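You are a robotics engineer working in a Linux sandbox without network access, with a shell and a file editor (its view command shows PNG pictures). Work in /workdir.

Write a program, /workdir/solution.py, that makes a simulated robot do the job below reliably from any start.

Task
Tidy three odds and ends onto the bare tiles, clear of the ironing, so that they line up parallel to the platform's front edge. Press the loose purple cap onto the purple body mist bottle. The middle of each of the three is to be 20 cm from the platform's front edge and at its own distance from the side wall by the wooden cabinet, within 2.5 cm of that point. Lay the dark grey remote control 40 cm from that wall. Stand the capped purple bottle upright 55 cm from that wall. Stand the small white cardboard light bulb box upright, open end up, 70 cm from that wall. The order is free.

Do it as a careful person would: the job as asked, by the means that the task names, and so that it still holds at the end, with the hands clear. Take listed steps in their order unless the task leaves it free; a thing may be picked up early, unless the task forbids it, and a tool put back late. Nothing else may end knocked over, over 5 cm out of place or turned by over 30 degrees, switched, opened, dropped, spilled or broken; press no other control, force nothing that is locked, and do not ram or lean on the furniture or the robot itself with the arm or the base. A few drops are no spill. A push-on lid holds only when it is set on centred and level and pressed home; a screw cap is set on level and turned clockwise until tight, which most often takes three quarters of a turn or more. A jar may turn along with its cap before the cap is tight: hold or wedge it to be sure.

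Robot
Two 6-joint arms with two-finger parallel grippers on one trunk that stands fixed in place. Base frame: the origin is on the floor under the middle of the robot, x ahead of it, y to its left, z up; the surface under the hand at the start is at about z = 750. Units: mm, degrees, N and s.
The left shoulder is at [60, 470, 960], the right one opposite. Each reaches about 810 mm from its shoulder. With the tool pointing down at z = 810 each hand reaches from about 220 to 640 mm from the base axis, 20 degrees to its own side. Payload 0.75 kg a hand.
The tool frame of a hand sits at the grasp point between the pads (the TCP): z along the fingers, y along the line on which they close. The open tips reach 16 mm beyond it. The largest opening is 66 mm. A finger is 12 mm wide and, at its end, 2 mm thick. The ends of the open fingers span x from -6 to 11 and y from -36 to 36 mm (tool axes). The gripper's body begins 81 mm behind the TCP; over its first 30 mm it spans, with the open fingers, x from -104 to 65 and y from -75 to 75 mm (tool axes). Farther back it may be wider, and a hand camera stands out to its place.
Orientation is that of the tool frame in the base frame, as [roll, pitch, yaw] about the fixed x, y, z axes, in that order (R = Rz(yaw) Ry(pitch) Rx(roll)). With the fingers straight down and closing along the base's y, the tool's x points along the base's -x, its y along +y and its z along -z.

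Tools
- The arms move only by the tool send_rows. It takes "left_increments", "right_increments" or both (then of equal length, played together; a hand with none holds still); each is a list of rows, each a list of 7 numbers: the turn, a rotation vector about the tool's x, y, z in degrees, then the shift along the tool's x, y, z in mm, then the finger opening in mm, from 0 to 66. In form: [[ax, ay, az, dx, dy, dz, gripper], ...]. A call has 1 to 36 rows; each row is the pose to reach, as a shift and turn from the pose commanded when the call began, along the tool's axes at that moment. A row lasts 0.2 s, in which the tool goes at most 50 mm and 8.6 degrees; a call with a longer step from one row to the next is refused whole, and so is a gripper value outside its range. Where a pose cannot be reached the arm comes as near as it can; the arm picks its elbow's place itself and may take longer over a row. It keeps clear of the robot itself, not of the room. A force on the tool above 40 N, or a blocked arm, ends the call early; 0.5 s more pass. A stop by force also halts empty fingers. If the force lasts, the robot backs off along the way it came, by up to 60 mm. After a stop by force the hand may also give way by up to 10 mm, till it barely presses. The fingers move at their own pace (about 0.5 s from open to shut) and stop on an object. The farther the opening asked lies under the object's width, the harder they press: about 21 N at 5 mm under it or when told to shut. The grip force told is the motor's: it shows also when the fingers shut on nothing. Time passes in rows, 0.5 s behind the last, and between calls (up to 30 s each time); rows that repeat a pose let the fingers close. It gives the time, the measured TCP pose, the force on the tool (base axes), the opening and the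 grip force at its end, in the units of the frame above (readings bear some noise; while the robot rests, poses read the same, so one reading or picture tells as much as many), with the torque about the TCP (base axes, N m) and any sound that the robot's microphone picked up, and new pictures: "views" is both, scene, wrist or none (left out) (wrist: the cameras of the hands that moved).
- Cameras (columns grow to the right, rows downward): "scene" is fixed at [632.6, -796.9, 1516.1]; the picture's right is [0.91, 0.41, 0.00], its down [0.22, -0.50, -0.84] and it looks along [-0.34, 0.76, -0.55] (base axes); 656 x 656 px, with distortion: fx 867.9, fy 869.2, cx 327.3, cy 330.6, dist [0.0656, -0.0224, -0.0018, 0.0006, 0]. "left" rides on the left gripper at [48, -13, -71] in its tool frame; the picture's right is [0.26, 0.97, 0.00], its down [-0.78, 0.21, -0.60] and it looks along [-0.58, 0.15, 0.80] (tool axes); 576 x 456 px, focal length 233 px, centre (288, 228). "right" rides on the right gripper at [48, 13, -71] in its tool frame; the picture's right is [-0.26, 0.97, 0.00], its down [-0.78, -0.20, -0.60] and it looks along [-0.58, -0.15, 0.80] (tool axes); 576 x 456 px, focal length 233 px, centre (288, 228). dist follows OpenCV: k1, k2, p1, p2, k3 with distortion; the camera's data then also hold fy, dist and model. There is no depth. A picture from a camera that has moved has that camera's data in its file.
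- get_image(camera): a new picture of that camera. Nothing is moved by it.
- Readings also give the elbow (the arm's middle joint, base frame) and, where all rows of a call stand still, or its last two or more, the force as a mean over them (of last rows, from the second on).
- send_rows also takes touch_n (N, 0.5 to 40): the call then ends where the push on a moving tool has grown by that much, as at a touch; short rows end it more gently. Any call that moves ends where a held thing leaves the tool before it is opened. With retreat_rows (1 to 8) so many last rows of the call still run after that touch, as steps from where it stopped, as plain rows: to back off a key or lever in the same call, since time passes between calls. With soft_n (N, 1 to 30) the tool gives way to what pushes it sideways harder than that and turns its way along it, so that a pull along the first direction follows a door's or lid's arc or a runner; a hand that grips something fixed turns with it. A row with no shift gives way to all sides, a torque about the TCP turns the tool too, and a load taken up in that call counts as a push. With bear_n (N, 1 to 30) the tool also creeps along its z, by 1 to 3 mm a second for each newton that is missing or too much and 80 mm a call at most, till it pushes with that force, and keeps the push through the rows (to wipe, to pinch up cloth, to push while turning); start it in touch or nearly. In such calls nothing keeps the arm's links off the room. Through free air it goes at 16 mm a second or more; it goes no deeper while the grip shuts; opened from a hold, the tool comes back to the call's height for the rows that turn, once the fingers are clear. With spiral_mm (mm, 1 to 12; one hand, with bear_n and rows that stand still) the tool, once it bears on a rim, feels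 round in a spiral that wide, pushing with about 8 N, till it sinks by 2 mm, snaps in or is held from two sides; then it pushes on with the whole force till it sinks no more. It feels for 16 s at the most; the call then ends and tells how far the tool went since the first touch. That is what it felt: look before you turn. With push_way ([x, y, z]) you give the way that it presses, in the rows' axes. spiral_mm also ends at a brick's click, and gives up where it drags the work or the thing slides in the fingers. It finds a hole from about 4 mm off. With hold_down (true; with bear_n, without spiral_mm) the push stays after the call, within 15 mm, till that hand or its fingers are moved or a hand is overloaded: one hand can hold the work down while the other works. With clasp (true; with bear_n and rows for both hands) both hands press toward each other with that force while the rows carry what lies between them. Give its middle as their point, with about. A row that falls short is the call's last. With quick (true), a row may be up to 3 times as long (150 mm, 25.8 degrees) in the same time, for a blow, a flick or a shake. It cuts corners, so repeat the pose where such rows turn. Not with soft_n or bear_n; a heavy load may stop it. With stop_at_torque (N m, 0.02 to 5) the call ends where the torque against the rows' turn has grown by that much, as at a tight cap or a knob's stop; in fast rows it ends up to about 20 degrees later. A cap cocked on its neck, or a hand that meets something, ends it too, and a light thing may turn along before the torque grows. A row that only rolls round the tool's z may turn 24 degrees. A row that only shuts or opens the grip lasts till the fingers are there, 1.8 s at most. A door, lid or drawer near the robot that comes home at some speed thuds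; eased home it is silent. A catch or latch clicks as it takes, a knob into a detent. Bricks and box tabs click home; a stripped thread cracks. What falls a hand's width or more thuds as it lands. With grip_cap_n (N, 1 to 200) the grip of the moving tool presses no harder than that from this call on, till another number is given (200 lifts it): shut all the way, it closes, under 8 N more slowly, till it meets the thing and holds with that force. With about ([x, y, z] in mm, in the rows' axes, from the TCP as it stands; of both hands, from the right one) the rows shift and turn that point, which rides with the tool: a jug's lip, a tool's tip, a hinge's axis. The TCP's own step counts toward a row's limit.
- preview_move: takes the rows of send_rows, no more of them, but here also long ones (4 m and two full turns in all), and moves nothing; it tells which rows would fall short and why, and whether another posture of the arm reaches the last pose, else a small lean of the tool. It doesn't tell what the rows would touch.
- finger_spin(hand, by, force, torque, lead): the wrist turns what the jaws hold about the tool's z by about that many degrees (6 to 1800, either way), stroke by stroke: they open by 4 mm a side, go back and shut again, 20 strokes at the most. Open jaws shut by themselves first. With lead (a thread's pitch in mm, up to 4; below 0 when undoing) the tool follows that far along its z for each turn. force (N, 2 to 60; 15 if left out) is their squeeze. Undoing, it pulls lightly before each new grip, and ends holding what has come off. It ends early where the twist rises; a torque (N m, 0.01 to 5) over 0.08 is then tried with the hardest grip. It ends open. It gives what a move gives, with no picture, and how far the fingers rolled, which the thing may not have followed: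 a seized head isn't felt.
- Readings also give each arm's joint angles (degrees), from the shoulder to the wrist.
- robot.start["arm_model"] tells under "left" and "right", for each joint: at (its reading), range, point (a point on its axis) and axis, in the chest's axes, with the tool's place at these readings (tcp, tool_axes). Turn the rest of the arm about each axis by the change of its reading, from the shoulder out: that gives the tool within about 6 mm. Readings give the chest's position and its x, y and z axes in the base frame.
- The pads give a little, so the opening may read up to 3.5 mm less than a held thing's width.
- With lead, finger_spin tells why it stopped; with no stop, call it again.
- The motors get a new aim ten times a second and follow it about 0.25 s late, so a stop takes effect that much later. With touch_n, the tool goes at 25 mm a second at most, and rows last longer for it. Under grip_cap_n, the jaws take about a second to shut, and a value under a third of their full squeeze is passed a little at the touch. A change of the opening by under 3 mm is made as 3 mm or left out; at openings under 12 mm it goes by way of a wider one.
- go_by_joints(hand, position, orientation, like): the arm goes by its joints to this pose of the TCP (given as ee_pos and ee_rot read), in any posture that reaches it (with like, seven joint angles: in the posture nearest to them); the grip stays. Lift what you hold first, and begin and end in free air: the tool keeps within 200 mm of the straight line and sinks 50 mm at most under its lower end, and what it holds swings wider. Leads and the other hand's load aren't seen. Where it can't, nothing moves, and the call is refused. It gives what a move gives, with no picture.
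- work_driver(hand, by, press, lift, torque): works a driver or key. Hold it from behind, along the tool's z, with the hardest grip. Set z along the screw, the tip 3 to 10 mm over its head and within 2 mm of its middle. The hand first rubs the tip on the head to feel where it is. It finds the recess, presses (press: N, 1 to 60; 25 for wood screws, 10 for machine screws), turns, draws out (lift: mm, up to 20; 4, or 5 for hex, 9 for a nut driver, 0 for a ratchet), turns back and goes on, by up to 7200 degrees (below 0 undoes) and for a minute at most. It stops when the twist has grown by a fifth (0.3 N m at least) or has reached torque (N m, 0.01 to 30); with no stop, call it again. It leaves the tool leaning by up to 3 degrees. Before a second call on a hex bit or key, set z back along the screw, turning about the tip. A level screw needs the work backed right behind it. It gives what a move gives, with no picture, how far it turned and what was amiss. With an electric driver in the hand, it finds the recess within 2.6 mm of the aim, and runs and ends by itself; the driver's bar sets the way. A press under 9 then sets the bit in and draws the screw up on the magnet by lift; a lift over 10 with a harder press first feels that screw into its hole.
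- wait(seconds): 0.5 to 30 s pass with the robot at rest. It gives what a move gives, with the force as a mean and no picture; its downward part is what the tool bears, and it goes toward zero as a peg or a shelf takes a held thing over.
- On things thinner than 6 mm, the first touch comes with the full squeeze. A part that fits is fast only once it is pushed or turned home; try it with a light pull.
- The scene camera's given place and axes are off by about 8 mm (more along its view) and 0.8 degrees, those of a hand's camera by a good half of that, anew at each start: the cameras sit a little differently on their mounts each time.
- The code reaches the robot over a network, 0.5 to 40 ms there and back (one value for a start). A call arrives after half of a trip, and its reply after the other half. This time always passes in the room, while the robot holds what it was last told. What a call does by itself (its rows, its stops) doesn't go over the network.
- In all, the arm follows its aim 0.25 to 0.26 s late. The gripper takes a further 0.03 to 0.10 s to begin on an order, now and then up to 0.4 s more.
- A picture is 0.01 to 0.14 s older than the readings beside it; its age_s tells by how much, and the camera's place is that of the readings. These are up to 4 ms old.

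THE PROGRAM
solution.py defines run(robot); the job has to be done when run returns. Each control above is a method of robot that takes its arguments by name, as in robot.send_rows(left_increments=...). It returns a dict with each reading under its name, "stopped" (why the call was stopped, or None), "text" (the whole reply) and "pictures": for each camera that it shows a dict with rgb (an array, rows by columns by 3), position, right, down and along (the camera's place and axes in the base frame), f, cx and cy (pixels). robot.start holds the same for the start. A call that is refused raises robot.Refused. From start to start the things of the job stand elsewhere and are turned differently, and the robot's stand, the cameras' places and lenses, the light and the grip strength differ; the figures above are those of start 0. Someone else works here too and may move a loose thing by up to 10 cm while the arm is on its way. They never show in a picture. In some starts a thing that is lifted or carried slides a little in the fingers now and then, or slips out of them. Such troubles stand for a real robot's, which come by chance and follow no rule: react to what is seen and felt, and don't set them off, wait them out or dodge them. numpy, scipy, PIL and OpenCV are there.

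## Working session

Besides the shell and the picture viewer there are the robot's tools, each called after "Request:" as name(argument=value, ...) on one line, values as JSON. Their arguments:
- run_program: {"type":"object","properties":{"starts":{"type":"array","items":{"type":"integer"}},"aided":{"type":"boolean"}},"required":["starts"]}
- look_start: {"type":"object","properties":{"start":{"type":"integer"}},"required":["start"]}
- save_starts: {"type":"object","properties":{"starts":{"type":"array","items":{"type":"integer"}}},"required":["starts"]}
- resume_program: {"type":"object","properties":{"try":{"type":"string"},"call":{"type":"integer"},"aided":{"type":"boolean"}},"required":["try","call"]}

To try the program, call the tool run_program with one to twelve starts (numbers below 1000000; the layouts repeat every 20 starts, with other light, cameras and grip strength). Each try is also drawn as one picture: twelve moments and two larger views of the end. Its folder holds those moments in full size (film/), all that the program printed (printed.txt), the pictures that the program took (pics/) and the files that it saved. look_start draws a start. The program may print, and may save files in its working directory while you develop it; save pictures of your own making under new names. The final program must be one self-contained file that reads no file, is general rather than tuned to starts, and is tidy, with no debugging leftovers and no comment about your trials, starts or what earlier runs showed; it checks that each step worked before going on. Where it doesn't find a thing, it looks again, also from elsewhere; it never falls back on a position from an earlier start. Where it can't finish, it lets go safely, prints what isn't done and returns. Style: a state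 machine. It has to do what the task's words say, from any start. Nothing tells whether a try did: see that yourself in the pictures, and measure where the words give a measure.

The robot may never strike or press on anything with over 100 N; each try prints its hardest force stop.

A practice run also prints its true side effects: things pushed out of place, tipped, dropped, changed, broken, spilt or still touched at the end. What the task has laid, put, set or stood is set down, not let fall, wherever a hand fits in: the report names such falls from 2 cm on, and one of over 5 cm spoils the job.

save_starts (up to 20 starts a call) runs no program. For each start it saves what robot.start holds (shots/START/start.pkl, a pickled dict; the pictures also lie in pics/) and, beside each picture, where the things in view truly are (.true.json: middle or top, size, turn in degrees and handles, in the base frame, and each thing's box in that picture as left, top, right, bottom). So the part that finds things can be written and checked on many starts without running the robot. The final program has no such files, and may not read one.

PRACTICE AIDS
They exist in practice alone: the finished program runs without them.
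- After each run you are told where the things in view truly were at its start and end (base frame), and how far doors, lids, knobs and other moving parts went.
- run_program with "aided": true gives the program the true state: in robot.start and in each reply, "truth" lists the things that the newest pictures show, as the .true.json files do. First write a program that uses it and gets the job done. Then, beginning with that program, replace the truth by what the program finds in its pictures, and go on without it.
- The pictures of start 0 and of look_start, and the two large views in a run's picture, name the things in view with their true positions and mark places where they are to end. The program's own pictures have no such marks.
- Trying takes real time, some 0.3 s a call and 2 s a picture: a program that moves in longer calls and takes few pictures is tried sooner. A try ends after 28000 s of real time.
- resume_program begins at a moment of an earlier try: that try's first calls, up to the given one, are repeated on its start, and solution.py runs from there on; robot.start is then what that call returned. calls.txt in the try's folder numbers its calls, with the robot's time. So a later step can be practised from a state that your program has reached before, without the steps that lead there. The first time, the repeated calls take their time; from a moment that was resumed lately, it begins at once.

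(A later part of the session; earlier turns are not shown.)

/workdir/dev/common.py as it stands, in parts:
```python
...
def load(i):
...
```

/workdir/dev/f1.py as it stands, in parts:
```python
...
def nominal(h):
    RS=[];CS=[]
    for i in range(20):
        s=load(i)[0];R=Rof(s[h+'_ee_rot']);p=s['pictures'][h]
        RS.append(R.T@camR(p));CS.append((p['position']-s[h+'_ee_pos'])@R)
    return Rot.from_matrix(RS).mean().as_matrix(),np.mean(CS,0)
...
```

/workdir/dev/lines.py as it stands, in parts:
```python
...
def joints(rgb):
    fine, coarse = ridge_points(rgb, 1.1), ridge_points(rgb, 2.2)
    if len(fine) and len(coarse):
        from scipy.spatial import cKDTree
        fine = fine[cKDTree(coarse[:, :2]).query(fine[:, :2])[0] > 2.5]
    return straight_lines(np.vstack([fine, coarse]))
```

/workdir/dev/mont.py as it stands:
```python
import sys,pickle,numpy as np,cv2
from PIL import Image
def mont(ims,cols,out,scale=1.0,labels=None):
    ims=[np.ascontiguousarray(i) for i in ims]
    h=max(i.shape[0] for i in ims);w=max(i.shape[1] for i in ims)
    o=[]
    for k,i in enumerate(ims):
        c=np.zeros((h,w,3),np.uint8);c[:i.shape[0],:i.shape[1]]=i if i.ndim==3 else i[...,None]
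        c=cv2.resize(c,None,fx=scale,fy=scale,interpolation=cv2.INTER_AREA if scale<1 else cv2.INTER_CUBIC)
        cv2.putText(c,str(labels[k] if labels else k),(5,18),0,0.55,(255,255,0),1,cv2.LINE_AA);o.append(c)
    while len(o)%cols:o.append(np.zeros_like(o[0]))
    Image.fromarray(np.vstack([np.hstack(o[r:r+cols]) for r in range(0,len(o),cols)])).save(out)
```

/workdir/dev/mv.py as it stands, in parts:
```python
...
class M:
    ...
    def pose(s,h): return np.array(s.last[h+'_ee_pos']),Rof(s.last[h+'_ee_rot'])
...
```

```bash
mkdir -p /workdir/src; cd /workdir/src; cat > a_base.py <<'EOF'
"""Caps the body mist bottle and lines it up with the remote control and the light bulb box.

The arms and cameras are calibrated on the tile joints and the fingertips, the front edge and the
side wall are measured in the pictures, and a state machine then looks, picks, carries, sets down
and checks until everything is in its place.  Lengths are in mm, angles in radians unless a name or
comment says degrees.
"""
import numpy as np
import cv2
from scipy import ndimage as ndi
from scipy.spatial import cKDTree
from scipy.spatial.transform import Rotation

HANDS = ("left", "right")
UP = np.array([0.0, 0.0, 1.0])
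FLOOR = 750.0
TILE = 400.0
OPEN = 66.0
DEG = np.pi / 180


# ---------------------------------------------------------------- geometry

def cross(a, b):
    a, b = np.asarray(a), np.asarray(b)
    return a[..., [1, 2, 0]] * b[..., [2, 0, 1]] - a[..., [2, 0, 1]] * b[..., [1, 2, 0]]


def unit(v):
    return v / np.maximum(np.linalg.norm(v, axis=-1, keepdims=True), 1e-12)


def turn(vector):
    """The rotation matrix of a rotation vector."""
    return cv2.Rodrigues(np.asarray(vector, float))[0]


def turn_vector(matrix):
    return Rotation.from_matrix(matrix).as_rotvec()


def wrap(angle, period=2 * np.pi):
    return (angle + period / 2) % period - period / 2


def heading(angle):
    return np.array([np.cos(angle), np.sin(angle), 0.0])


def bearing(v):
    return np.arctan2(v[1], v[0])


def angle_between(a, b):
    return np.arccos(np.clip(unit(a) @ unit(b), -1, 1))


class Pose:
    """A rigid frame: rotation R and origin p."""

    def __init__(self, R, p):
        self.R, self.p = np.array(R, float), np.array(p, float)

    def __matmul__(self, other):
        return Pose(self.R @ other.R, self.R @ other.p + self.p)

    def inverse(self):
        return Pose(self.R.T, -self.R.T @ self.p)

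    def apply(self, points):
        return np.asarray(points) @ self.R.T + self.p

    def local(self, points):
        return (np.asarray(points) - self.p) @ self.R

    def shifted(self, by):
        return Pose(self.R, self.p + by)

    def nudged(self, twist):
        """Shifted by twist[:3] and turned about its own origin by twist[3:], in the outer axes."""
        return Pose(turn(twist[3:]) @ self.R, self.p + twist[:3])

    def twist_to(self, other):
        return np.r_[other.p - self.p, turn_vector(other.R @ self.R.T)]


def attitude(azimuth, tilt=0.0):
    """Tool axes with level jaws: the fingers point down, leaning out by tilt toward azimuth."""
    return turn(UP * azimuth) @ turn([0, -tilt, 0]) @ np.diag([-1.0, 1.0, -1.0])


def sample(image, uv):
    """Bilinear values of an image at picture coordinates (pixel middles lie at .5)."""
    uv = np.asarray(uv)
    at = [uv[..., 1] - 0.5, uv[..., 0] - 0.5]
    if image.ndim == 2:
        return ndi.map_coordinates(image, at, order=1, mode="nearest")
    return np.stack([sample(image[..., k], uv) for k in range(image.shape[2])], -1)


# ---------------------------------------------------------------- kinematics

class Chain:
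    """The six turning joints of one arm, as the robot describes them."""
    USED = [0, 1, 3, 4, 5, 6]

    def __init__(self, start, hand):
        model = start["arm_model"][hand]
        chest = Pose(np.array(start["chest axes"]).T, start["chest position"])
        self.zero = np.array(model["at"])[self.USED] * DEG
        self.limits = np.array(model["range"])[self.USED] * DEG
        self.points = chest.apply(np.array(model["point"])[self.USED])
        self.axes = unit(np.array(model["axis"])[self.USED] @ chest.R.T)
        tool = chest @ Pose(np.array(model["tool_axes"]).T, model["tcp"])
        self.tool = Pose(Rotation.from_matrix(tool.R).as_matrix(), tool.p)
        self.shoulder = self.points[1]

    def frames(self, q):
        """The tool's pose, and a point on each joint's axis with that axis."""
        R, t = np.eye(3), np.zeros(3)
        points, axes = np.empty((6, 3)), np.empty((6, 3))
        for j in range(6):
            points[j], axes[j] = R @ self.points[j] + t, R @ self.axes[j]
            R = R @ turn(self.axes[j] * (q[j] - self.zero[j]))
            t = points[j] - R @ self.points[j]
        return Pose(R @ self.tool.R, R @ self.tool.p + t), points, axes

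    def forward(self, q):
        return self.frames(q)[0]

    def solve(self, pose, q):
        """Joint angles near q that reach the pose, or None."""
        q = np.array(q, float)
        scale = np.array([1, 1, 1, 200, 200, 200.0])
        for _ in range(25):
            now, points, axes = self.frames(q)
            miss = now.twist_to(pose) * scale
            if miss @ miss < 1e-4:
                return q
            jac = np.vstack([cross(axes, now.p - points).T, 200 * axes.T])
            step = np.linalg.solve(jac.T @ jac + np.eye(6), jac.T @ miss)
            q += step * min(1.0, 0.5 / np.abs(step).max())
        return None
EOF
cat > b_calib.py <<'EOF'


# ---------------------------------------------------------------- pictures

def ridge_points(rgb, sigma):
    """Middles of thin dark lines on a pale, even ground: column, row and angle of the normal."""
    colour = rgb.astype(np.float32) + 4
    light = np.log(colour.mean(2))
    gx, gy, gxx, gyy, gxy = (ndi.gaussian_filter(light, sigma, order=order)
                             for order in ((0, 1), (1, 0), (0, 2), (2, 0), (1, 1)))
    root = np.sqrt((gxx - gyy) ** 2 + 4 * gxy ** 2)
    across, along = (gxx + gyy + root) / 2, (gxx + gyy - root) / 2
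    angle = 0.5 * np.arctan2(2 * gxy, gxx - gyy)
    normal = np.stack([np.cos(angle), np.sin(angle)], -1)
    offset = -normal * ((gx * normal[..., 0] + gy * normal[..., 1]) / np.maximum(across, 1e-9))[..., None]
    peak = (across * sigma ** 2 > 0.016) & (np.abs(along) < 0.5 * across) & (np.abs(offset).max(2) <= 0.55)
    peak[:3] = peak[-3:] = peak[:, :3] = peak[:, -3:] = False
    uv = np.argwhere(peak)[:, ::-1] + 0.5 + offset[peak]
    side = normal[peak] * 2.6 * sigma
    smooth = ndi.gaussian_filter(light, 0.8)
    a, b = sample(smooth, uv + side), sample(smooth, uv - side)
    depth = np.minimum(a, b) - sample(smooth, uv)
    keep = (depth > 0.035) & (depth < 0.9) & (np.abs(a - b) < 0.6 * depth + 0.02) & (np.minimum(a, b) > np.log(55))
    tint = np.log(cv2.GaussianBlur(colour, (0, 0), 1.2))
    for way in (1.5, -1.5):
        red, green, blue = sample(tint, uv + way * side).T
        keep &= (red - blue > -0.08) & (red - blue < 0.42) & (np.abs(red - green) < 0.22)
    return np.c_[uv, angle[peak]][keep]


def straight_runs(points, least=30, most=12):
    """Groups oriented points into straight runs; gives two points on each run and its size."""
    runs = []
    if len(points) < least:
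        return runs
    centre = points[:, :2].mean(0)
    uv = points[:, :2] - centre
    normals = np.c_[np.cos(points[:, 2]), np.sin(points[:, 2])]
    angles = np.arange(0, 180, 0.5) * DEG
    ways = np.c_[np.cos(angles), np.sin(angles)]
    voter, way = np.nonzero(np.abs(normals @ ways.T) > np.cos(9 * DEG))
    cell = way * 1000 + np.round((uv[voter] * ways[way]).sum(1) / 2 + 500).astype(int)
    unused = np.ones(len(uv), bool)
    for _ in range(3 * most):
        votes = np.bincount(cell[unused[voter]], minlength=1)
        if votes.max() < 0.6 * least or len(runs) >= most:
            break
        seed = np.zeros(len(uv), bool)
        seed[voter[cell == votes.argmax()]] = True
        member = seed & unused
        for tolerance in (1.5, 1.0, 0.8, 0.8):
            middle = uv[member].mean(0)
            along, normal = np.linalg.svd(uv[member] - middle, full_matrices=False)[2]
            aligned = unused & (np.abs(normals @ normal) > np.cos(14 * DEG))
            gap = np.abs((uv - middle) @ normal)
            member = aligned & (gap < tolerance)
            place = (uv[member] - middle) @ along
            member[member] = (np.abs(place[:, None] - place) < 8).sum(1) >= 6
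            if member.sum() < 5:
                break
        unused &= ~seed
        if member.sum() >= least:
            unused &= ~(aligned & (gap < 2.5))
            ends = np.percentile((uv[member] - middle) @ along, [12, 88])
            runs.append((centre + middle + ends[:, None] * along, int(member.sum())))
    return runs


def dark_lines(rgb):
    fine, coarse = ridge_points(rgb, 1.1), ridge_points(rgb, 2.2)
    if len(fine) and len(coarse):
        fine = fine[cKDTree(coarse[:, :2]).query(fine[:, :2])[0] > 2.5]
    return straight_runs(np.vstack([fine, coarse]))


class View:
    """One picture without lens distortion, with the posture in which it was taken."""

    def __init__(self, camera, picture, q=None, drift=None, opening=OPEN):
        self.camera, self.q, self.drift, self.opening = camera, q, drift, opening
        self.focal = np.array([picture["f"], picture.get("fy", picture["f"])])
        self.centre = np.array([picture["cx"], picture["cy"]])
        self.rgb = picture["rgb"]
        if picture.get("dist") is not None:
            lens = np.array([[self.focal[0], 0, self.centre[0] - 0.5], [0, self.focal[1], self.centre[1] - 0.5], [0, 0, 1]])
            maps = cv2.initUndistortRectifyMap(lens, np.array(picture["dist"], float), None, lens,
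                                               self.rgb.shape[1::-1], cv2.CV_32FC1)
            self.rgb = cv2.remap(self.rgb, *maps, cv2.INTER_LINEAR, borderMode=cv2.BORDER_REPLICATE)
        axes = np.array([picture["right"], picture["down"], picture["along"]]).T
        self.given = Pose(Rotation.from_matrix(axes).as_matrix(), picture["position"])
        self.pose, self.tool = self.given, None
        self.slack = np.zeros(6)
        lines = dark_lines(self.rgb)
        self.line_rays = self.rays(np.array([ends for ends, _ in lines]).reshape(-1, 2, 2))
        self.line_sizes = np.array([size for _, size in lines], float)
        self.lines_used = 0

    def rays(self, uv):
        """Directions of picture points in the camera's own axes."""
        flat = (uv - self.centre) / self.focal
        return np.concatenate([flat, np.ones_like(flat[..., :1])], -1)

    def pixels(self, local):
        return np.where(local[..., 2:] > 5, local[..., :2] / np.maximum(local[..., 2:], 5) * self.focal + self.centre, -1e4)

    def project(self, points):
        return self.pixels(self.pose.local(points))

    def inside(self, uv, margin=2):
        return ((uv > margin) & (uv < np.array(self.rgb.shape[1::-1]) - margin)).all(-1)

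    def on_level(self, rays, z):
        """Where rays meet a level plane; very far off for those that miss it."""
        way = rays @ self.pose.R.T
        return self.pose.p + way * ((z - self.pose.p[2]) / np.minimum(way[..., 2], -1e-4))[..., None]


# ---------------------------------------------------------------- calibration

# The three straight edges that outline a fingertip, in tool axes with y counted from the pad outward.
FINGER_EDGES = np.array([[[8.5, 3.6, 12.0], [11.3, 8.8, 0.0]],
                         [[6.7, 0.15, 16.1], [-1.3, 0.0, 15.9]],
                         [[-2.9, 0.4, 12.0], [-12.4, 3.1, -14.0]]])


def finger_outline(opening, per_edge=10):
    """Points along the fingertips' edges, each with a second point farther along the same edge."""
    share = np.linspace(0, 1, per_edge)[:, None, None]
    way = FINGER_EDGES[:, 1] - FINGER_EDGES[:, 0]
    points = (FINGER_EDGES[:, 0] + share * way).reshape(-1, 3) + [0, opening / 2, 0]
    ahead = points + np.tile(unit(way) * [[-1], [1], [1]], (per_edge, 1))
    mirror = np.array([1, -1, 1])
    return np.vstack([points, points * mirror]), np.vstack([ahead, (2 * points - ahead) * mirror])


class Calibration:
    """Joint offsets, camera mounts and the tile grid, fitted to all the pictures taken so far."""
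    GRID, SCENE = slice(0, 4), slice(4, 10)
    ARM = {"left": 10, "right": 26}
    ARM_SPREAD = np.r_[np.array([1, 0.7, 0.7, 2.5, 2.5, 2.5]) * DEG, 5, 5, 5, np.full(3, 0.5 * DEG),
                       0.08 * DEG, np.full(3, 0.3 * DEG)]
    SPREAD = np.r_[500, 500, 3 * DEG, 1.5, 10, 10, 10, np.full(3, 0.8 * DEG), ARM_SPREAD, ARM_SPREAD]
    SLACK = np.array([0.05, 0.07, 0.07, 0.1, 0.1, 0.15]) * DEG
    PLAY = np.array([1, 0.7, 1, 1, 1, 2])

    def __init__(self, chains, mounts):
        self.chains, self.given_mounts = chains, mounts
        self.x = np.zeros(len(self.SPREAD))
        self.x[3] = FLOOR
        self.prior = self.x.copy()
        self.views = []
        self.fingers = {}

    @property
    def floor(self):
        return self.x[3]

    @property
    def grid(self):
        """The frame of the tiles, with its origin where two joints cross."""
        return Pose(turn(UP * self.x[2]), self.x[[0, 1, 3]])

    def arm(self, hand):
        return self.x[self.ARM[hand]:self.ARM[hand] + 16]

    def mount(self, hand):
        return self.given_mounts[hand].nudged(self.arm(hand)[6:12])

    def joint_terms(self, hand, q, drift):
        """How the arm's sixteen numbers bend its joints: offset, play and sag under its weight."""
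        tool, points, axes = self.chains[hand].frames(q)
        terms = np.zeros((6, 16))
        terms[:, :6] = np.eye(6)
        terms[:, 12] = -self.PLAY * drift
        lever = cross(tool.p - 100 * tool.R[:, 2] - points, -UP)
        terms[[1, 2, 4], [13, 14, 15]] = (lever * axes).sum(1)[[1, 2, 4]] / [500, 300, 100]
        return terms

    def bend(self, hand, q, drift):
        return self.joint_terms(hand, q, drift) @ self.arm(hand)

    def locate(self, view):
        """Sets the view's pose; gives how that pose moves with the numbers and with the view's slack."""
        by_x = np.zeros((6, len(self.x)))
        if view.camera == "scene":
            view.pose = view.given.nudged(self.x[self.SCENE])
            by_x[:, self.SCENE] = np.eye(6)
            return by_x, np.zeros((6, 6))
        hand, first = view.camera, self.ARM[view.camera]
        terms = self.joint_terms(hand, view.q, view.drift)
        view.tool, points, axes = self.chains[hand].frames(view.q + terms @ self.arm(hand) + view.slack)
        view.pose = view.tool @ self.mount(hand)
        by_joint = np.vstack([cross(axes, view.pose.p - points).T, axes.T])
        by_x[:, first:first + 16] = by_joint @ terms
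        by_x[:3, first + 6:first + 9] = by_x[3:, first + 9:first + 12] = view.tool.R
        return by_x, by_joint

    def floor_lines(self, view):
        """The view's lines in grid axes: their ends, the axis they cross, and whether they may be joints."""
        ends = view.on_level(view.line_rays, self.floor)
        local = self.grid.local(ends)
        span = np.abs(local[:, 1] - local[:, 0])
        fit = ((span[:, :2].min(1) < 0.2 * span[:, :2].max(1)) & (span.max(1) > 25) & (ends[..., 0].min(1) > 170)
               & (ends[..., 0].mean(1) < 640) & (np.abs(ends[..., 1].mean(1)) < 800))
        return local, (span[:, 0] > span[:, 1]).astype(int), fit

    def line_misses(self, view):
        """Pixel distances of line ends from their joints, with derivatives by camera pose and grid."""
        local, axis, fit = self.floor_lines(view)
        rays, axis, grid = view.line_rays[fit] @ view.pose.R.T, axis[fit], self.grid
        middle = local[fit].mean(1)[np.arange(len(axis)), axis]
        across, along = grid.R.T[axis], grid.R.T[1 - axis]
        point = grid.p + across * (TILE * np.round(middle / TILE))[:, None]
        normal = cross(point - view.pose.p, along)
        scale = view.focal[0] / np.linalg.norm((normal @ view.pose.R)[:, :2], axis=1)
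        rays = rays * scale[:, None, None]
        miss = (rays * normal[:, None]).sum(2)
        by_point = cross(along[:, None], rays)
        by_pose = np.concatenate([-by_point, cross(rays, normal[:, None])], 2)
        by_yaw = ((by_point * cross(UP, point - grid.p)[:, None]).sum(2)
                  + (rays * cross(point - view.pose.p, cross(UP, along))[:, None]).sum(2))
        by_grid = np.dstack([by_point[..., 0], by_point[..., 1], by_yaw, by_point[..., 2]])
        return miss, by_pose, by_grid, view.line_sizes[fit]

    def guess_grid(self):
        """Puts the grid where most long lines agree."""
        votes = [[], []]
        self.x[:3] = 0
        for view in self.views:
            self.locate(view)
            for ends, axis, fit, size in zip(*self.floor_lines(view), view.line_sizes):
                if fit:
                    votes[axis].append((ends[:, axis].mean(), size))
        offsets = np.arange(0, TILE, 4.0)
        for axis in (0, 1):
            score = sum(size * np.exp(-(wrap(offsets - at, TILE) / 30) ** 2) for at, size in votes[axis])
            self.x[axis] = self.prior[axis] = offsets[np.argmax(score)]

    def finger_pixels(self, hand, view, mount):
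        points, ahead = finger_outline(view.opening)
        uv = view.pixels(mount.local(points))
        way = unit(view.pixels(mount.local(ahead)) - uv)
        return uv, way[:, ::-1] * [-1, 1]

    def find_fingers(self, hand):
        """Traces the open fingertips in what stays dark through all of this hand's pictures."""
        views = [v for v in self.views if v.camera == hand and v.opening > OPEN - 1]
        gray = np.minimum(np.max([v.rgb.mean(2, dtype=np.float32) for v in views], 0), 130)
        soft = ndi.gaussian_filter(gray, 1.5)
        view, given = views[-1], self.given_mounts[hand]
        normal = self.finger_pixels(hand, view, given)[1]
        shifts = np.mgrid[-15:15.1:1.2, -15:15.1:1.2, -15:15.1:1.5].reshape(3, -1).T
        uv = view.pixels(given.local(finger_outline(view.opening)[0] - shifts[:, None]))
        best = (sample(soft, uv + 2.5 * normal) - sample(soft, uv - 2.5 * normal)).sum(1).argmax()
        steps = np.arange(-4, 4.01, 0.1)
        slope = ndi.gaussian_filter1d(sample(gray, uv[best][:, None] + steps[:, None] * normal[:, None]),
                                      8, axis=1, order=1, mode="nearest")
        clear = slope.max(1) > 1
        if clear.sum() > 30:
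            self.fingers[hand] = (view, uv[best] + steps[slope.argmax(1), None] * normal, clear)
            self.arm(hand)[6:9] = shifts[best]
        return hand in self.fingers

    def finger_misses(self, hand):
        view, seen, clear = self.fingers[hand]
        mount = self.mount(hand)
        uv, normal = self.finger_pixels(hand, view, mount)
        moved = [self.finger_pixels(hand, view, mount.nudged(1e-4 * twist))[0] for twist in np.eye(6)]
        by_mount = np.array([((m - uv) * normal).sum(1) / 1e-4 for m in moved]).T
        return ((uv - seen) * normal).sum(1)[clear], by_mount[clear]

    def refine(self, scale):
        """One robust Gauss-Newton step; lines farther than a few times scale (pixels) hardly count."""
        info = np.diag(self.SPREAD ** -2.0)
        pull = info @ (self.prior - self.x)
        local = []
        for view in self.views:
            by_x, by_slack = self.locate(view)
            miss, by_pose, by_grid, size = self.line_misses(view)
            noise = 0.25 + 25 / size
            reach = np.maximum(scale * np.minimum(1, size / 150) if scale < 50 else scale, 2 * noise)
            trust = 1 / (1 + (miss ** 2).mean(1) / reach ** 2) ** 2
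            view.lines_used = int((trust > 0.4).sum())
            weight = np.repeat(np.sqrt(trust) / np.maximum(noise, reach / 3), 2)[:, None]
            jac = by_pose.reshape(-1, 6) @ by_x
            jac[:, self.GRID] += by_grid.reshape(-1, 4)
            jac, slack, miss = jac * weight, by_pose.reshape(-1, 6) @ by_slack * weight, miss.ravel() * weight[:, 0]
            inner = np.linalg.inv(slack.T @ slack + np.diag(self.SLACK ** -2.0))
            own, link = -slack.T @ miss - view.slack / self.SLACK ** 2, slack.T @ jac
            info += jac.T @ jac - link.T @ inner @ link
            pull += -jac.T @ miss - link.T @ inner @ own
            local.append((view, inner, own, link))
        for hand in self.fingers:
            miss, jac = self.finger_misses(hand)
            weight = 1 / (1 + (miss / max(scale, 0.6)) ** 2) / 0.8 ** 2
            part = slice(self.ARM[hand] + 6, self.ARM[hand] + 12)
            info[part, part] += jac.T @ (jac * weight[:, None])
            pull[part] -= jac.T @ (miss * weight)
        step = np.linalg.solve(info, pull)
        self.x += step
        for view, inner, own, link in local:
            view.slack = view.slack + inner @ (own - link @ step)

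    def fit(self, scales):
        for scale in scales:
            self.refine(scale)
        for view in self.views:
            self.locate(view)

    def solve(self):
        """Fits everything from scratch; says whether each hand has seen enough."""
        self.x = self.prior.copy()
        for view in self.views:
            view.slack = np.zeros(6)
        self.guess_grid()
        found = all([self.find_fingers(hand) for hand in HANDS])
        self.fit((25, 25, 16, 10, 6, 4, 2.5, 1.5, 1, 1))
        return found and all(sum(v.lines_used for v in self.views if v.camera == hand) >= 9 for hand in HANDS)

    def add(self, views):
        self.views += views
        self.fit((4, 2, 1))
EOF
cat > ../dev/c1.py <<'EOF'
import sys,pickle,time
exec(open('../src/a_base.py').read()+open('../src/b_calib.py').read())
np.set_printoptions(precision=2,suppress=True,linewidth=170)
def rpose(rd,h): return Pose(Rotation.from_euler('xyz',rd[h+'_ee_rot'],degrees=True).as_matrix(),rd[h+'_ee_pos'])
def show(c):
    print('  grid',c.x[:2],(c.x[2]/DEG).round(2),c.x[3].round(1),'scene',c.x[4:7],c.x[7:10]/DEG)
    for h in HANDS:
        a=c.arm(h);print('  ',h,'off',a[:6]/DEG,'mount',a[6:9],a[9:12]/DEG,'play/sag',a[12:]/DEG,'fing',np.round(c.finger_misses(h)[0].std(),2) if h in c.fingers else None,'lines',sum(v.lines_used for v in c.views if v.camera==h))
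if __name__=='__main__':
  for run in ['005_start0','005_start5','005_start14']:
    st,log=pickle.load(open(f'../runs/{run}/log.pkl','rb'))
    ch={h:Chain(st,h) for h in HANDS};V=[View('scene',st['pictures']['scene'])];qp={};mounts={};dr={h:np.zeros(6) for h in HANDS}
    for h,_,rd,r in [(h,0,st,st) for h in HANDS]+log[:-1]:
        q=ch[h].solve(rpose(rd,h),np.array(rd[h+'_joint angles'])[Chain.USED]*DEG)
        dr[h]=np.clip(dr[h]+(q-qp.get(h,q))/(0.2*DEG),-1,1);qp[h]=q
        V.append(View(h,r['pictures'][h],q,dr[h],rd[h+'_grip_width']))
        mounts.setdefault(h,rpose(rd,h).inverse()@V[-1].given)
    c=Calibration(ch,mounts);c.views=V;t=time.time();print(run,c.solve(),time.time()-t);show(c)
    print('   slack',np.array([v.slack for v in V[1:]]).std(0)/DEG)
    ref=[(v.tool,v) for v in V[1:]]
    c.fingers={};c.fit((1,1,1));show(c)
    for k in (0,6,12):
        c=Calibration(ch,mounts);c.views=V[:3]+V[3+k:8+k]+V[33+k:38+k];c.solve()
        E=[]
        for tool,v in ref:
            E.append(tool.twist_to(ch[v.camera].forward(v.q+c.bend(v.camera,v.q,v.drift))))
        E=np.array(E);print('   subset',c.x[:2],'rms',np.sqrt((E**2).mean(0))/[1,1,1,DEG,DEG,DEG])
EOF
cd ../dev; time python3 c1.py
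```

```text
005_start0 True 0.8165874481201172
  grid [  1.93 199.7 ] 0.06 750.3 scene [4.85 5.8  0.65] [ 0.4   0.07 -0.54]
   left off [-0.28 -0.32  0.29  0.57 -0.79 -2.98] mount [ 4.8  -3.93  0.09] [ 0.1  -0.34 -0.32] play/sag [-0.    0.04  0.05 -0.03] fing 0.25 lines 71
   right off [-0.22 -0.11  0.03  0.71 -0.78  1.56] mount [ 2.43  1.65 -5.51] [ 0.48 -0.05 -0.02] play/sag [-0.01  0.14  0.01 -0.07] fing 0.31 lines 79
   slack [0.01 0.01 0.01 0.02 0.02 0.02]
  grid [  2.02 199.73] 0.05 749.8 scene [4.84 5.71 0.31] [ 0.4   0.07 -0.55]
   left off [-0.26 -0.28  0.28  0.56 -0.83 -2.53] mount [ 4.96 -3.23  0.25] [ 0.12 -0.34  0.12] play/sag [ 0.    0.04  0.07 -0.02] fing None lines 71
   right off [-0.21 -0.11 -0.    0.71 -0.78  1.51] mount [ 2.61  1.47 -4.96] [ 0.46 -0.07  0.05] play/sag [-0.    0.14  0.02 -0.03] fing None lines 79
   subset [  2.33 199.7 ] rms [0.36 0.17 0.13 0.07 0.06 0.05]
   subset [  1.98 199.84] rms [0.15 0.21 0.3  0.05 0.06 0.06]
   subset [  2.5 199.9] rms [0.51 0.23 0.2  0.04 0.04 0.07]
005_start5 True 0.7922084331512451
  grid [ -5.28 248.36] 0.04 749.8 scene [-0.28  2.19  5.18] [0.54 0.21 0.02]
   left off [-0.53 -0.69  0.12  1.92  1.11 -2.28] mount [-2.73  3.1   0.43] [ 0.23 -0.17  0.03] play/sag [0.11 0.48 0.23 0.21] fing 0.21 lines 65
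   right off [ 0.89  0.22 -0.29 -2.36  1.49 -1.01] mount [-4.32  1.37 -4.6 ] [-0.36  0.06 -0.41] play/sag [0.09 0.05 0.09 0.35] fing 0.36 lines 69
   slack [0.03 0.02 0.04 0.08 0.07 0.11]
  grid [ -5.91 248.  ] 0.06 750.1 scene [-0.67  2.17  5.4 ] [0.54 0.21 0.04]
   left off [-0.57 -0.57  0.2   1.96  1.13 -2.26] mount [-2.26  2.19 -0.07] [ 0.18 -0.22  0.08] play/sag [0.11 0.39 0.13 0.15] fing None lines 67
   right off [ 0.94  0.13 -0.28 -2.38  1.54 -1.32] mount [-4.09  1.68 -4.39] [-0.36  0.04 -0.08] play/sag [0.09 0.07 0.11 0.36] fing None lines 70
   subset [ -3.01 249.09] rms [1.08 1.08 0.53 0.16 0.17 0.18]
   subset [ -5.06 249.11] rms [0.52 0.67 1.32 0.21 0.13 0.17]
   subset [ -3.75 249.03] rms [0.8  1.04 0.97 0.2  0.15 0.22]
005_start14 True 0.9870176315307617
  grid [ 45.17 200.78] 0.09 749.2 scene [-13.22  -4.84  -6.92] [ 0.41  0.28 -0.17]
   left off [ 0.14 -0.06  0.02 -0.78  1.32  1.36] mount [ 4.6  -0.74 -5.13] [ 0.26 -0.62 -0.12] play/sag [ 0.01  0.14  0.11 -0.01] fing 0.21 lines 73
   right off [-0.1   0.01  0.21  0.7   0.64  1.15] mount [ 1.73 -5.44  1.55] [-0.28 -0.14  0.12] play/sag [ 0.01 -0.05  0.   -0.05] fing 0.25 lines 88
   slack [0.01 0.01 0.01 0.03 0.02 0.04]
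  grid [ 44.81 200.61] 0.11 749.1 scene [-13.24  -4.73  -7.01] [ 0.42  0.32 -0.15]
   left off [ 0.1   0.02  0.04 -0.75  1.34  1.4 ] mount [ 5.15 -1.38 -5.14] [ 0.21 -0.68 -0.06] play/sag [0.01 0.07 0.06 0.01] fing None lines 73
   right off [-0.09 -0.05  0.24  0.69  0.63  1.16] mount [ 1.85 -5.28  1.74] [-0.28 -0.13  0.1 ] play/sag [ 0.01 -0.02  0.   -0.01] fing None lines 88
   subset [ 46.66 200.53] rms [0.68 0.58 0.59 0.07 0.17 0.06]
   subset [ 45.56 201.28] rms [0.66 0.54 0.85 0.08 0.08 0.16]
   subset [ 45.96 200.25] rms [1.19 0.44 2.07 0.27 0.31 0.1 ]
real	0m30.958s
user	0m48.302s
sys	0m1.430s
```

```bash
cd /workdir/src; cat > c_motion.py <<'EOF'


# ---------------------------------------------------------------- motion

class Arm:
    """Keeps track of one arm's command, its joints and the friction that lies between the two."""
    BAND = np.array([0.13, 0.85, 0.4, 0.1, 0.25, 0.28]) * DEG

    def __init__(self, hand, start):
        self.hand, self.chain = hand, Chain(start, hand)
        self.q = self.chain.zero.copy()
        self.drift, self.bias = np.zeros(6), np.zeros(6)
        self.opening = OPEN
        self.read(start)
        self.command, self.q_command = self.reading, self.q.copy()

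    def read(self, reply):
        rot = Rotation.from_euler("xyz", reply[self.hand + "_ee_rot"], degrees=True).as_matrix()
        self.reading = Pose(rot, reply[self.hand + "_ee_pos"])
        rough = np.array(reply[self.hand + "_joint angles"])[Chain.USED] * DEG
        q = self.chain.solve(self.reading, rough)
        q = rough if q is None or np.abs(q - rough).max() > DEG else q
        self.moved, self.q = q - self.q, q
        self.drift = np.clip(self.drift + np.where(np.abs(self.moved) > 0.08 * DEG, self.moved / (0.2 * DEG), 0), -1, 1)
        self.width, self.grip = reply[self.hand + "_grip_width"], reply[self.hand + "_grip_force"]
        self.force = np.array(reply[self.hand + "_force"])

    def learn_bias(self):
        """A joint that has just moved trails its command by its whole dead band, a resting one by less."""
        lead = self.q_command - self.q
        self.bias = np.where(np.abs(self.moved) > 0.2 * DEG, lead - self.BAND * np.sign(self.moved),
                             np.clip(self.bias, lead - self.BAND, lead + self.BAND))

    def forget_command(self):
        self.q_command = self.q + self.bias
        self.command = self.chain.forward(self.q_command)

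    def lead(self, path):
        """The joint commands that make the joints follow a path of joint angles."""
        commands, last, command = [], self.q, self.q_command
        for q in path:
            command = np.where(np.abs(q - last) > 0.04 * DEG, q + self.bias + self.BAND * np.sign(q - last), command + q - last)
            commands.append(command)
            last = q
        return commands

    def row(self, pose):
        step = self.command.inverse() @ pose
        return [*(turn_vector(step.R) / DEG).tolist(), *step.p.tolist(), float(self.opening)]


class Rig:
    """The robot as seen through its calibration: all poses here are true poses."""

    def __init__(self, robot):
        self.robot = robot
        start = robot.start
        self.arms = {hand: Arm(hand, start) for hand in HANDS}
        views = self.views_of(start)
        mounts = {v.camera: self.arms[v.camera].reading.inverse() @ v.given for v in views if v.camera in HANDS}
        self.calib = Calibration({hand: arm.chain for hand, arm in self.arms.items()}, mounts)
        self.calib.views += views
        self.reply = start

    def views_of(self, reply):
        views = []
        for camera, picture in reply["pictures"].items():
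            arm = self.arms.get(camera)
            views.append(View(camera, picture, arm.q.copy(), arm.drift.copy(), arm.width) if arm else View(camera, picture))
        return views

    def take(self, *cameras):
        return [view for camera in cameras for view in self.views_of(self.robot.get_image(camera=camera))]

    def look(self, *cameras):
        views = self.take(*cameras)
        self.calib.add(views)
        return views

    def tool(self, hand):
        arm = self.arms[hand]
        return arm.chain.forward(arm.q + self.calib.bend(hand, arm.q, arm.drift))

    def joint_path(self, hand, poses):
        """Motor angles that take the tool through the poses; None if one of them is out of reach."""
        arm, path = self.arms[hand], []
        q, drift = arm.q, arm.drift
        true = q + self.calib.bend(hand, q, drift)
        for pose in poses:
            reached = arm.chain.solve(pose, true)
            if reached is None:
                return None
            drift = np.clip(drift + (reached - true) / (0.2 * DEG), -1, 1)
            true = reached
            path.append(true - self.calib.bend(hand, true, drift))
        return path

    def send(self, commands, **options):
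        """Plays joint commands for one or both hands; says why the call was stopped, if it was."""
        count = max(len(c) for c in commands.values())
        poses = {}
        for hand, path in commands.items():
            arm = self.arms[hand]
            poses[hand] = [arm.chain.forward(q) for q in list(path) + [path[-1]] * (count - len(path))]
            options[hand + "_increments"] = [arm.row(pose) for pose in poses[hand]]
        self.reply = self.robot.send_rows(**options)
        for hand, arm in self.arms.items():
            arm.read(self.reply)
            if hand in commands:
                arm.command, arm.q_command = poses[hand][-1], commands[hand][-1]
                if self.reply["stopped"]:
                    arm.forget_command()
        return self.reply["stopped"]

    def follow(self, paths, learn=True, **options):
        """Moves one or both hands along paths of motor angles."""
        for first in range(0, max(len(path) for path in paths.values()), 36):
            parts = {hand: path[first:first + 36] for hand, path in paths.items() if len(path) > first}
            stopped = self.send({hand: self.arms[hand].lead(part) for hand, part in parts.items()}, **options)
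            if stopped:
                return stopped
            for hand in parts if learn else ():
                self.arms[hand].learn_bias()
        return None

    def line(self, hand, goals, pace):
        """Motor angles along straight lines through the goals, with a gentle start and end."""
        poses, at = [], self.tool(hand)
        for goal in goals:
            twist = at.twist_to(goal)
            rows = max(np.linalg.norm(twist[:3]) / pace, np.linalg.norm(twist[3:]) / (min(6, 1 + pace / 4) * DEG))
            count = int(np.ceil(1.25 * rows + 1e-6))
            share = np.arange(1, count + 1) / count
            poses += [at.nudged(twist * s) for s in share - 0.04 * np.sin(2 * np.pi * share)]
            at = goal
        return self.joint_path(hand, poses)

    def move(self, hand, *goals, pace=30, **options):
        path = self.line(hand, goals, pace)
        return "out of reach" if path is None else self.follow({hand: path}, **options)

    def settle(self, hand, goal, within=1.0, tries=4):
        """Corrects what friction has left over."""
        for _ in range(tries):
            miss = self.tool(hand).twist_to(goal)
            if np.linalg.norm(miss[:3]) < within and np.linalg.norm(miss[3:]) < 0.6 * within * DEG:
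                break
            stopped = self.move(hand, goal, pace=10)
            if stopped:
                return stopped
        return None

    def jaws(self, hand, opening, rows=3, **options):
        arm = self.arms[hand]
        arm.opening = opening
        return self.send({hand: [arm.q_command] * rows}, **options)
EOF
cat > ../dev/dbg.py <<'EOF'

import pickle
np.set_printoptions(precision=1,suppress=True,linewidth=170)
def survey(rig):
    stations=[((330,380,1050),0,-20),((380,440,1020),50,-5),((400,220,1000),-60,0),((400,200,1000),-40,25),((430,280,1010),-110,-10)]
    for p,az,t in stations:
        paths={}
        for h,s in(('left',1),('right',-1)):
            paths[h]=rig.line(h,[Pose(attitude(s*az*DEG,t*DEG),[p[0],s*p[1],p[2]])],35)
        st=rig.follow(paths)
        if st: print('survey stop',st)
        rig.calib.views+=rig.take('left','right')
    ok=rig.calib.solve();c=rig.calib
    print('calib',ok,c.x[:2],(c.x[2]/DEG).round(2),c.x[3].round(1))
    for h in HANDS:
        a=c.arm(h);print('  ',h,'off',a[:6]/DEG,'mount',a[6:9],a[9:12]/DEG,'play',(a[12]/DEG).round(2),'lines',sum(v.lines_used for v in c.views if v.camera==h))
class Spy:
    def __init__(s,robot): s.r=robot;s.start=robot.start;s.Refused=robot.Refused;s.truth={};s.n=0;s.note(robot.start)
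    def note(s,r):
        for t in r.get('truth',[]): s.truth[t['name'].split()[-1]]=t
    def __getattr__(s,k):
        def f(**kw):
            r=getattr(s.r,k)(**kw);s.n+=1;s.note(r)
            extra=[l for l in r['text'].split('\n') if not l.startswith(('left','right','chest','clock','taken'))]
            if extra: print('   #',s.n,extra)
            return r
        return f
def tell(spy,*names):
    print('   truth',[(n,spy.truth[n]['centre'],spy.truth[n]['yaw'],spy.truth[n]['tilt']) for n in names])
def dump(rig):
    pickle.dump((rig.robot.start,rig.calib),open('log.pkl','wb')) if False else None
    out=[]
    for v in rig.calib.views:
        out.append(dict(camera=v.camera,rgb=v.rgb,focal=v.focal,centre=v.centre,q=v.q,drift=v.drift,opening=v.opening,given=(v.given.R,v.given.p),pose=(v.pose.R,v.pose.p),tool=v.tool and (v.tool.R,v.tool.p),truth=getattr(v,'truth',None),tag=getattr(v,'tag','')))
    pickle.dump(({k:v for k,v in rig.robot.start.items() if k!='pictures'},rig.calib.x,out),open('views.pkl','wb'))
EOF
cat > ../dev/e4.py <<'EOF'
def run(robot):
    spy=Spy(robot);rig=Rig(spy)
    try: body(spy,rig)
    finally: dump(rig)
def body(spy,rig):
    survey(rig)
    top=np.array(spy.truth['platform']['top']);off=top-[770,-70,750]
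    shift=np.r_[wrap(rig.calib.x[:2]-off[:2]-[400,200],400),rig.calib.floor-750];print('shift',shift)
    C=lambda n:np.array(spy.truth[n]['centre'])+shift
    def go(h,g,pace=30,settle=False,tag=''):
        st=rig.move(h,g,pace=pace);e=rig.tool(h).twist_to(g);n=spy.n
        if settle: rig.settle(h,g,0.7)
        e2=rig.tool(h).twist_to(g)
        print(tag,h,'miss',e[:3],e[3:]/DEG,(spy.n-n,e2[:3]) if settle else '','F',rig.arms[h].force,st or '')
    def look(h,tag=''):
        v=rig.look(h)[0];v.truth=dict(spy.truth);v.tag=tag
    h='left';rig.move('right',Pose(attitude(20*DEG),[300,-380,1050]))
    b=C('bottle');az=bearing(b-rig.arms[h].chain.shoulder);R=attitude(az,25*DEG)
    g=Pose(R,[b[0],b[1],835])
    go(h,g.shifted(-R[:,2]*30+UP*80),settle=True,tag='over');look(h,'pre bottle')
    go(h,g,15,True,'down');look(h,'at bottle');tell(spy,'bottle')
    rig.jaws(h,30);print('grip',rig.arms[h].width,rig.arms[h].grip);look(h,'grip');tell(spy,'bottle')
    go(h,g.shifted(UP*15),8,True,'lift');look(h,'lift');tell(spy,'bottle')
    goal=np.array([410,130,750])+off+shift
    g=Pose(attitude(bearing(goal-rig.arms[h].chain.shoulder),25*DEG),goal+UP*85)
    go(h,g.shifted(UP*15),15,True,'carry');look(h,'carried');tell(spy,'bottle')
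    go(h,g.shifted(-UP*1),5,False,'set');look(h,'set');tell(spy,'bottle')
    rig.jaws(h,66);go(h,g.shifted(UP*90),15,False,'up');look(h,'left');tell(spy,'bottle')
    c=C('cap');R=attitude(bearing(c-rig.arms[h].chain.shoulder),25*DEG);g=Pose(R,[c[0],c[1],771])
    go(h,g.shifted(UP*170),30,False,'to cap')
    go(h,g.shifted(UP*60),20,True,'over');look(h,'pre cap')
    go(h,g,10,True,'down');look(h,'at cap');tell(spy,'cap')
    rig.jaws(h,30);print('grip',rig.arms[h].width,rig.arms[h].grip);look(h,'grip');tell(spy,'cap')
    go(h,g.shifted(UP*150),20,False,'lift');look(h,'lift');tell(spy,'cap')
    b=C('bottle');R=attitude(bearing(b-rig.arms[h].chain.shoulder),25*DEG);g=Pose(R,[b[0],b[1],750+21+136+10])
    go(h,g,20,True,'over bottle');look(h,'over bottle');tell(spy,'cap','bottle');print('call',spy.n)
    go(h,g.shifted(-UP*22),5,True,'on neck');look(h,'on neck');tell(spy,'cap','bottle');print('call',spy.n)
    arm=rig.arms[h]
    for k in range(1,9):
        path=rig.joint_path(h,[g.shifted(-UP*(22+4*k-2)),g.shifted(-UP*(22+4*k))]);st=rig.send({h:[q+arm.bias+arm.BAND*arm.drift for q in path]})
        print(k,'cmd',g.p[2]-22-4*k,'tool',rig.tool(h).p-[g.p[0],g.p[1],0],'F',arm.force,arm.width,st);look(h,f'press{k}');tell(spy,'cap','bottle')
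        if st:break
    arm.forget_command();rig.move(h,rig.tool(h).shifted(UP*20),pace=8);look(h,'pull');tell(spy,'cap','bottle')
EOF
cd ..; cat src/a_base.py src/b_calib.py src/c_motion.py dev/dbg.py dev/e4.py > solution.py
```

```text
(no output)
```

Request:
run_program(starts=[0], aided=true)

```text
start 0: the program ran to its end; ended at 91 s after 88 calls; force stops 0; side effects: body mist/cap is still touched; picture: runs/007_start0/film.png
truly, at the start (base frame, mm): body mist bottle middle [432.0, 27.0, 818.0], turned 69.0 degrees; remote control middle [374.0, 424.0, 759.0], turned -70.0 degrees; tiled platform top [770.0, -70.0, 750.0], turned -90.0 degrees; light bulb box middle [262.0, -140.0, 809.0], turned 170.0 degrees; body mist cap middle [320.0, -50.0, 766.0], turned -90.0 degrees; pink eraser middle [300.0, -280.0, 755.0], turned -90.0 degrees
truly, at the end (base frame, mm): body mist bottle middle [408.0, 132.0, 818.0], turned 75.0 degrees; remote control middle [374.0, 424.0, 759.0], turned -70.0 degrees; tiled platform top [770.0, -70.0, 750.0], turned -90.0 degrees; light bulb box middle [262.0, -140.0, 809.0], turned 170.0 degrees; body mist cap middle [415.0, 125.0, 877.0], turned -73.0 degrees; pink eraser middle [300.0, -280.0, 755.0], turned -90.0 degrees; light blue trousers middle [780.0, 2.0, 755.0], its own corners (two of the hem, then the upper outer ends) [[644.0, -413.0, 754.0], [992.0, -500.0, 756.0], [1026.0, 424.0, 757.0], [632.0, 488.0, 758.0]], the middle of its top edge [829.0, 457.0, 754.0], 97% lying open
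uth [('bottle', [412.0, 128.0, 820.0], 75.0, 1)]
up left miss [ 2.4 -0.5  3.2] [-0.  -0.4  0.3]  F [ -1.6   0.5 -10. ] 
   truth [('bottle', [412.0, 128.0, 818.0], 75.0, 0)]
to cap left miss [-0.1 -0.7 -1.3] [-0.3  0.2 -0. ]  F [-10.3  19.4  -4.3] 
over left miss [-0.7  2.6 -2.1] [0.4 0.5 0.2] (4, array([ 0. ,  0.7, -0.4])) F [  4.4 -11.1  -3.5] 
down left miss [-2.3  0.5 -1.1] [0.1 0.3 0.1] (1, array([-0.2,  0.1,  0.5])) F [ 5.2 -8.8 -4.6] 
   truth [('cap', [320.0, -50.0, 766.0], -90.0, 0)]
grip 38.9 18.4
   truth [('cap', [320.0, -50.0, 767.0], -88.0, 2)]
lift left miss [ 4.9 -1.5  8.8] [-0.9 -0.8  0.2]  F [-0.7  3.4 -8.4] 
   truth [('cap', [315.0, -48.0, 908.0], -89.0, 2)]
over bottle left miss [-1.7  2.2 -7.1] [ 0.9  0.6 -0.3] (4, array([-1.1,  2.1, -0.7])) F [ 7.3 -8.5 -3.4] 
   truth [('cap', [413.0, 126.0, 913.0], -70.0, 1), ('bottle', [412.0, 128.0, 818.0], 75.0, 0)]
call 64
on neck left miss [ 2.  -0.4 -1.7] [ 0.1 -0.3 -0.3] (4, array([ 1.5, -0.4,  1.2])) F [ 9.1 -6.6 -5.2] 
   truth [('cap', [410.0, 129.0, 889.0], -69.0, 2), ('bottle', [412.0, 128.0, 818.0], 75.0, 0)]
call 70
1 cmd 891.0 tool [ -0.9  -1.7 893.1] F [-8.5  6.3  1.7] 41.2 None
   truth [('cap', [411.0, 127.0, 888.0], -70.0, 1), ('bottle', [412.0, 128.0, 818.0], 75.0, 0)]
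2 cmd 887.0 tool [  2.6  -4.4 892.7] F [ 1.2 -1.1  5.8] 41.2 None
   truth [('cap', [414.0, 124.0, 888.0], -70.0, 1), ('bottle', [412.0, 128.0, 818.0], 75.0, 0)]
3 cmd 883.0 tool [  3.8  -5.4 890.2] F [ 3.6 -3.2  6.9] 41.2 None
   truth [('cap', [416.0, 123.0, 886.0], -70.0, 2), ('bottle', [412.0, 128.0, 818.0], 75.0, 0)]
4 cmd 879.0 tool [  4.5  -5.5 889.4] F [ 2.4 -3.3 10. ] 41.2 None
   truth [('cap', [416.0, 123.0, 885.0], -70.0, 2), ('bottle', [413.0, 128.0, 818.0], 75.0, 0)]
5 cmd 875.0 tool [  4.5  -5.3 886.8] F [ 0.5 -1.3 11.8] 41.2 None
   truth [('cap', [417.0, 123.0, 883.0], -70.0, 3), ('bottle', [412.0, 128.0, 818.0], 75.0, 0)]
6 cmd 871.0 tool [  5.   -5.1 884.7] F [ 4.5 -4.8 13.6] 41.2 None
   truth [('cap', [417.0, 122.0, 881.0], -70.0, 9), ('bottle', [412.0, 128.0, 818.0], 75.0, 0)]
7 cmd 867.0 tool [  5.5  -4.8 883.3] F [-2.2  1.3 15. ] 41.2 None
   truth [('cap', [418.0, 122.0, 880.0], -71.0, 12), ('bottle', [412.0, 128.0, 818.0], 75.0, 0)]
8 cmd 863.0 tool [  5.7  -5.4 881.2] F [-1.   2.  16.6] 41.4 None
   truth [('cap', [419.0, 121.0, 878.0], -71.0, 20), ('bottle', [412.0, 128.0, 818.0], 75.0, 0)]
   truth [('cap', [415.0, 125.0, 877.0], -73.0, 25), ('bottle', [408.0, 132.0, 818.0], 75.0, 0)]
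```

```bash
cd /workdir; cat $(ls -d runs/*/ | tail -1)printed.txt
```

```text
calib True [  2.1 199.8] 0.06 750.4
   left off [-0.3 -0.2  0.2  0.5 -0.7 -2.9] mount [ 4.9 -3.9 -0.1] [ 0.1 -0.4 -0.3] play 0.01 lines 16
   right off [-0.2 -0.   0.   0.8 -0.8  1.5] mount [ 2.4  1.8 -5.6] [ 0.5 -0.   0. ] play -0.03 lines 16
shift [ 2.1 -0.2  0.4]
over left miss [1.6 1.1 0.9] [-0.3  0.4  0.3] (4, array([-0.5,  0.4,  0.4])) F [ 11.1 -15.    2.5] 
down left miss [-1.5 -1.   0.4] [-0.  -0.1 -0.8] (1, array([ 0. , -0. ,  0.6])) F [ 5.3 -5.6 -3.1] 
   truth [('bottle', [432.0, 27.0, 818.0], 69.0, 0)]
grip 42.0 20.8
   truth [('bottle', [431.0, 27.0, 818.0], 69.0, 0)]
lift left miss [ 3.1 -2.6 12.1] [-1.  -0.9  0.1] (4, array([-0.7, -0.4, -1. ])) F [-9.  12.2 -2.7] 
   truth [('bottle', [432.0, 27.0, 835.0], 69.0, 1)]
carry left miss [-1.2  1.4 -3.2] [0.1 0.5 0.7] (4, array([0.4, 0. , 0.3])) F [-3.7  5.7 -9.1] 
   truth [('bottle', [410.0, 130.0, 834.0], 75.0, 0)]
set left miss [-1.7  1.8 -1.8] [0.1 0.4 0.2]  F [ 2.2 -1.5  5.4] 
   truth [('bottle', [412.0, 128.0, 820.0], 75.0, 1)]
up left miss [ 2.4 -0.5  3.2] [-0.  -0.4  0.3]  F [ -1.6   0.5 -10. ] 
   truth [('bottle', [412.0, 128.0, 818.0], 75.0, 0)]
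to cap left miss [-0.1 -0.7 -1.3] [-0.3  0.2 -0. ]  F [-10.3  19.4  -4.3] 
over left miss [-0.7  2.6 -2.1] [0.4 0.5 0.2] (4, array([ 0. ,  0.7, -0.4])) F [  4.4 -11.1  -3.5] 
down left miss [-2.3  0.5 -1.1] [0.1 0.3 0.1] (1, array([-0.2,  0.1,  0.5])) F [ 5.2 -8.8 -4.6] 
   truth [('cap', [320.0, -50.0, 766.0], -90.0, 0)]
grip 38.9 18.4
   truth [('cap', [320.0, -50.0, 767.0], -88.0, 2)]
lift left miss [ 4.9 -1.5  8.8] [-0.9 -0.8  0.2]  F [-0.7  3.4 -8.4] 
   truth [('cap', [315.0, -48.0, 908.0], -89.0, 2)]
over bottle left miss [-1.7  2.2 -7.1] [ 0.9  0.6 -0.3] (4, array([-1.1,  2.1, -0.7])) F [ 7.3 -8.5 -3.4] 
   truth [('cap', [413.0, 126.0, 913.0], -70.0, 1), ('bottle', [412.0, 128.0, 818.0], 75.0, 0)]
call 64
on neck left miss [ 2.  -0.4 -1.7] [ 0.1 -0.3 -0.3] (4, array([ 1.5, -0.4,  1.2])) F [ 9.1 -6.6 -5.2] 
   truth [('cap', [410.0, 129.0, 889.0], -69.0, 2), ('bottle', [412.0, 128.0, 818.0], 75.0, 0)]
call 70
1 cmd 891.0 tool [ -0.9  -1.7 893.1] F [-8.5  6.3  1.7] 41.2 None
   truth [('cap', [411.0, 127.0, 888.0], -70.0, 1), ('bottle', [412.0, 128.0, 818.0], 75.0, 0)]
2 cmd 887.0 tool [  2.6  -4.4 892.7] F [ 1.2 -1.1  5.8] 41.2 None
   truth [('cap', [414.0, 124.0, 888.0], -70.0, 1), ('bottle', [412.0, 128.0, 818.0], 75.0, 0)]
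3 cmd 883.0 tool [  3.8  -5.4 890.2] F [ 3.6 -3.2  6.9] 41.2 None
   truth [('cap', [416.0, 123.0, 886.0], -70.0, 2), ('bottle', [412.0, 128.0, 818.0], 75.0, 0)]
4 cmd 879.0 tool [  4.5  -5.5 889.4] F [ 2.4 -3.3 10. ] 41.2 None
   truth [('cap', [416.0, 123.0, 885.0], -70.0, 2), ('bottle', [413.0, 128.0, 818.0], 75.0, 0)]
5 cmd 875.0 tool [  4.5  -5.3 886.8] F [ 0.5 -1.3 11.8] 41.2 None
   truth [('cap', [417.0, 123.0, 883.0], -70.0, 3), ('bottle', [412.0, 128.0, 818.0], 75.0, 0)]
6 cmd 871.0 tool [  5.   -5.1 884.7] F [ 4.5 -4.8 13.6] 41.2 None
   truth [('cap', [417.0, 122.0, 881.0], -70.0, 9), ('bottle', [412.0, 128.0, 818.0], 75.0, 0)]
7 cmd 867.0 tool [  5.5  -4.8 883.3] F [-2.2  1.3 15. ] 41.2 None
   truth [('cap', [418.0, 122.0, 880.0], -71.0, 12), ('bottle', [412.0, 128.0, 818.0], 75.0, 0)]
8 cmd 863.0 tool [  5.7  -5.4 881.2] F [-1.   2.  16.6] 41.4 None
   truth [('cap', [419.0, 121.0, 878.0], -71.0, 20), ('bottle', [412.0, 128.0, 818.0], 75.0, 0)]
   truth [('cap', [415.0, 125.0, 877.0], -73.0, 25), ('bottle', [408.0, 132.0, 818.0], 75.0, 0)]
```

```bash
cd /workdir/dev; cat > vw.py <<'EOF'
import sys,pickle
from mont import *
run=sys.argv[1];sel=eval(sys.argv[2]);cols=int(sys.argv[3]);sc=float(sys.argv[4]);crop=eval(sys.argv[5]) if len(sys.argv)>5 else None
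st,x,V=pickle.load(open(f'../runs/{run}/views.pkl','rb'))
print(len(V),[(i,v['tag']) for i,v in enumerate(V) if v['tag']] if len(sys.argv)>6 else '')
G=lambda im:(255*(im/255.)**0.7).astype(np.uint8)
f=lambda im:G(im if crop is None else im[crop[1]:crop[3],crop[0]:crop[2]])
mont([f(V[i]['rgb']) for i in sel],cols,'../tmp/a.png',sc,[f"{i} {V[i]['tag']}" for i in sel])
EOF
python3 vw.py 007_start0 "[14,15,20,21,22,24,25,26,33]" 3 1.3 "(100,30,500,330)"
```

```text
35 
```

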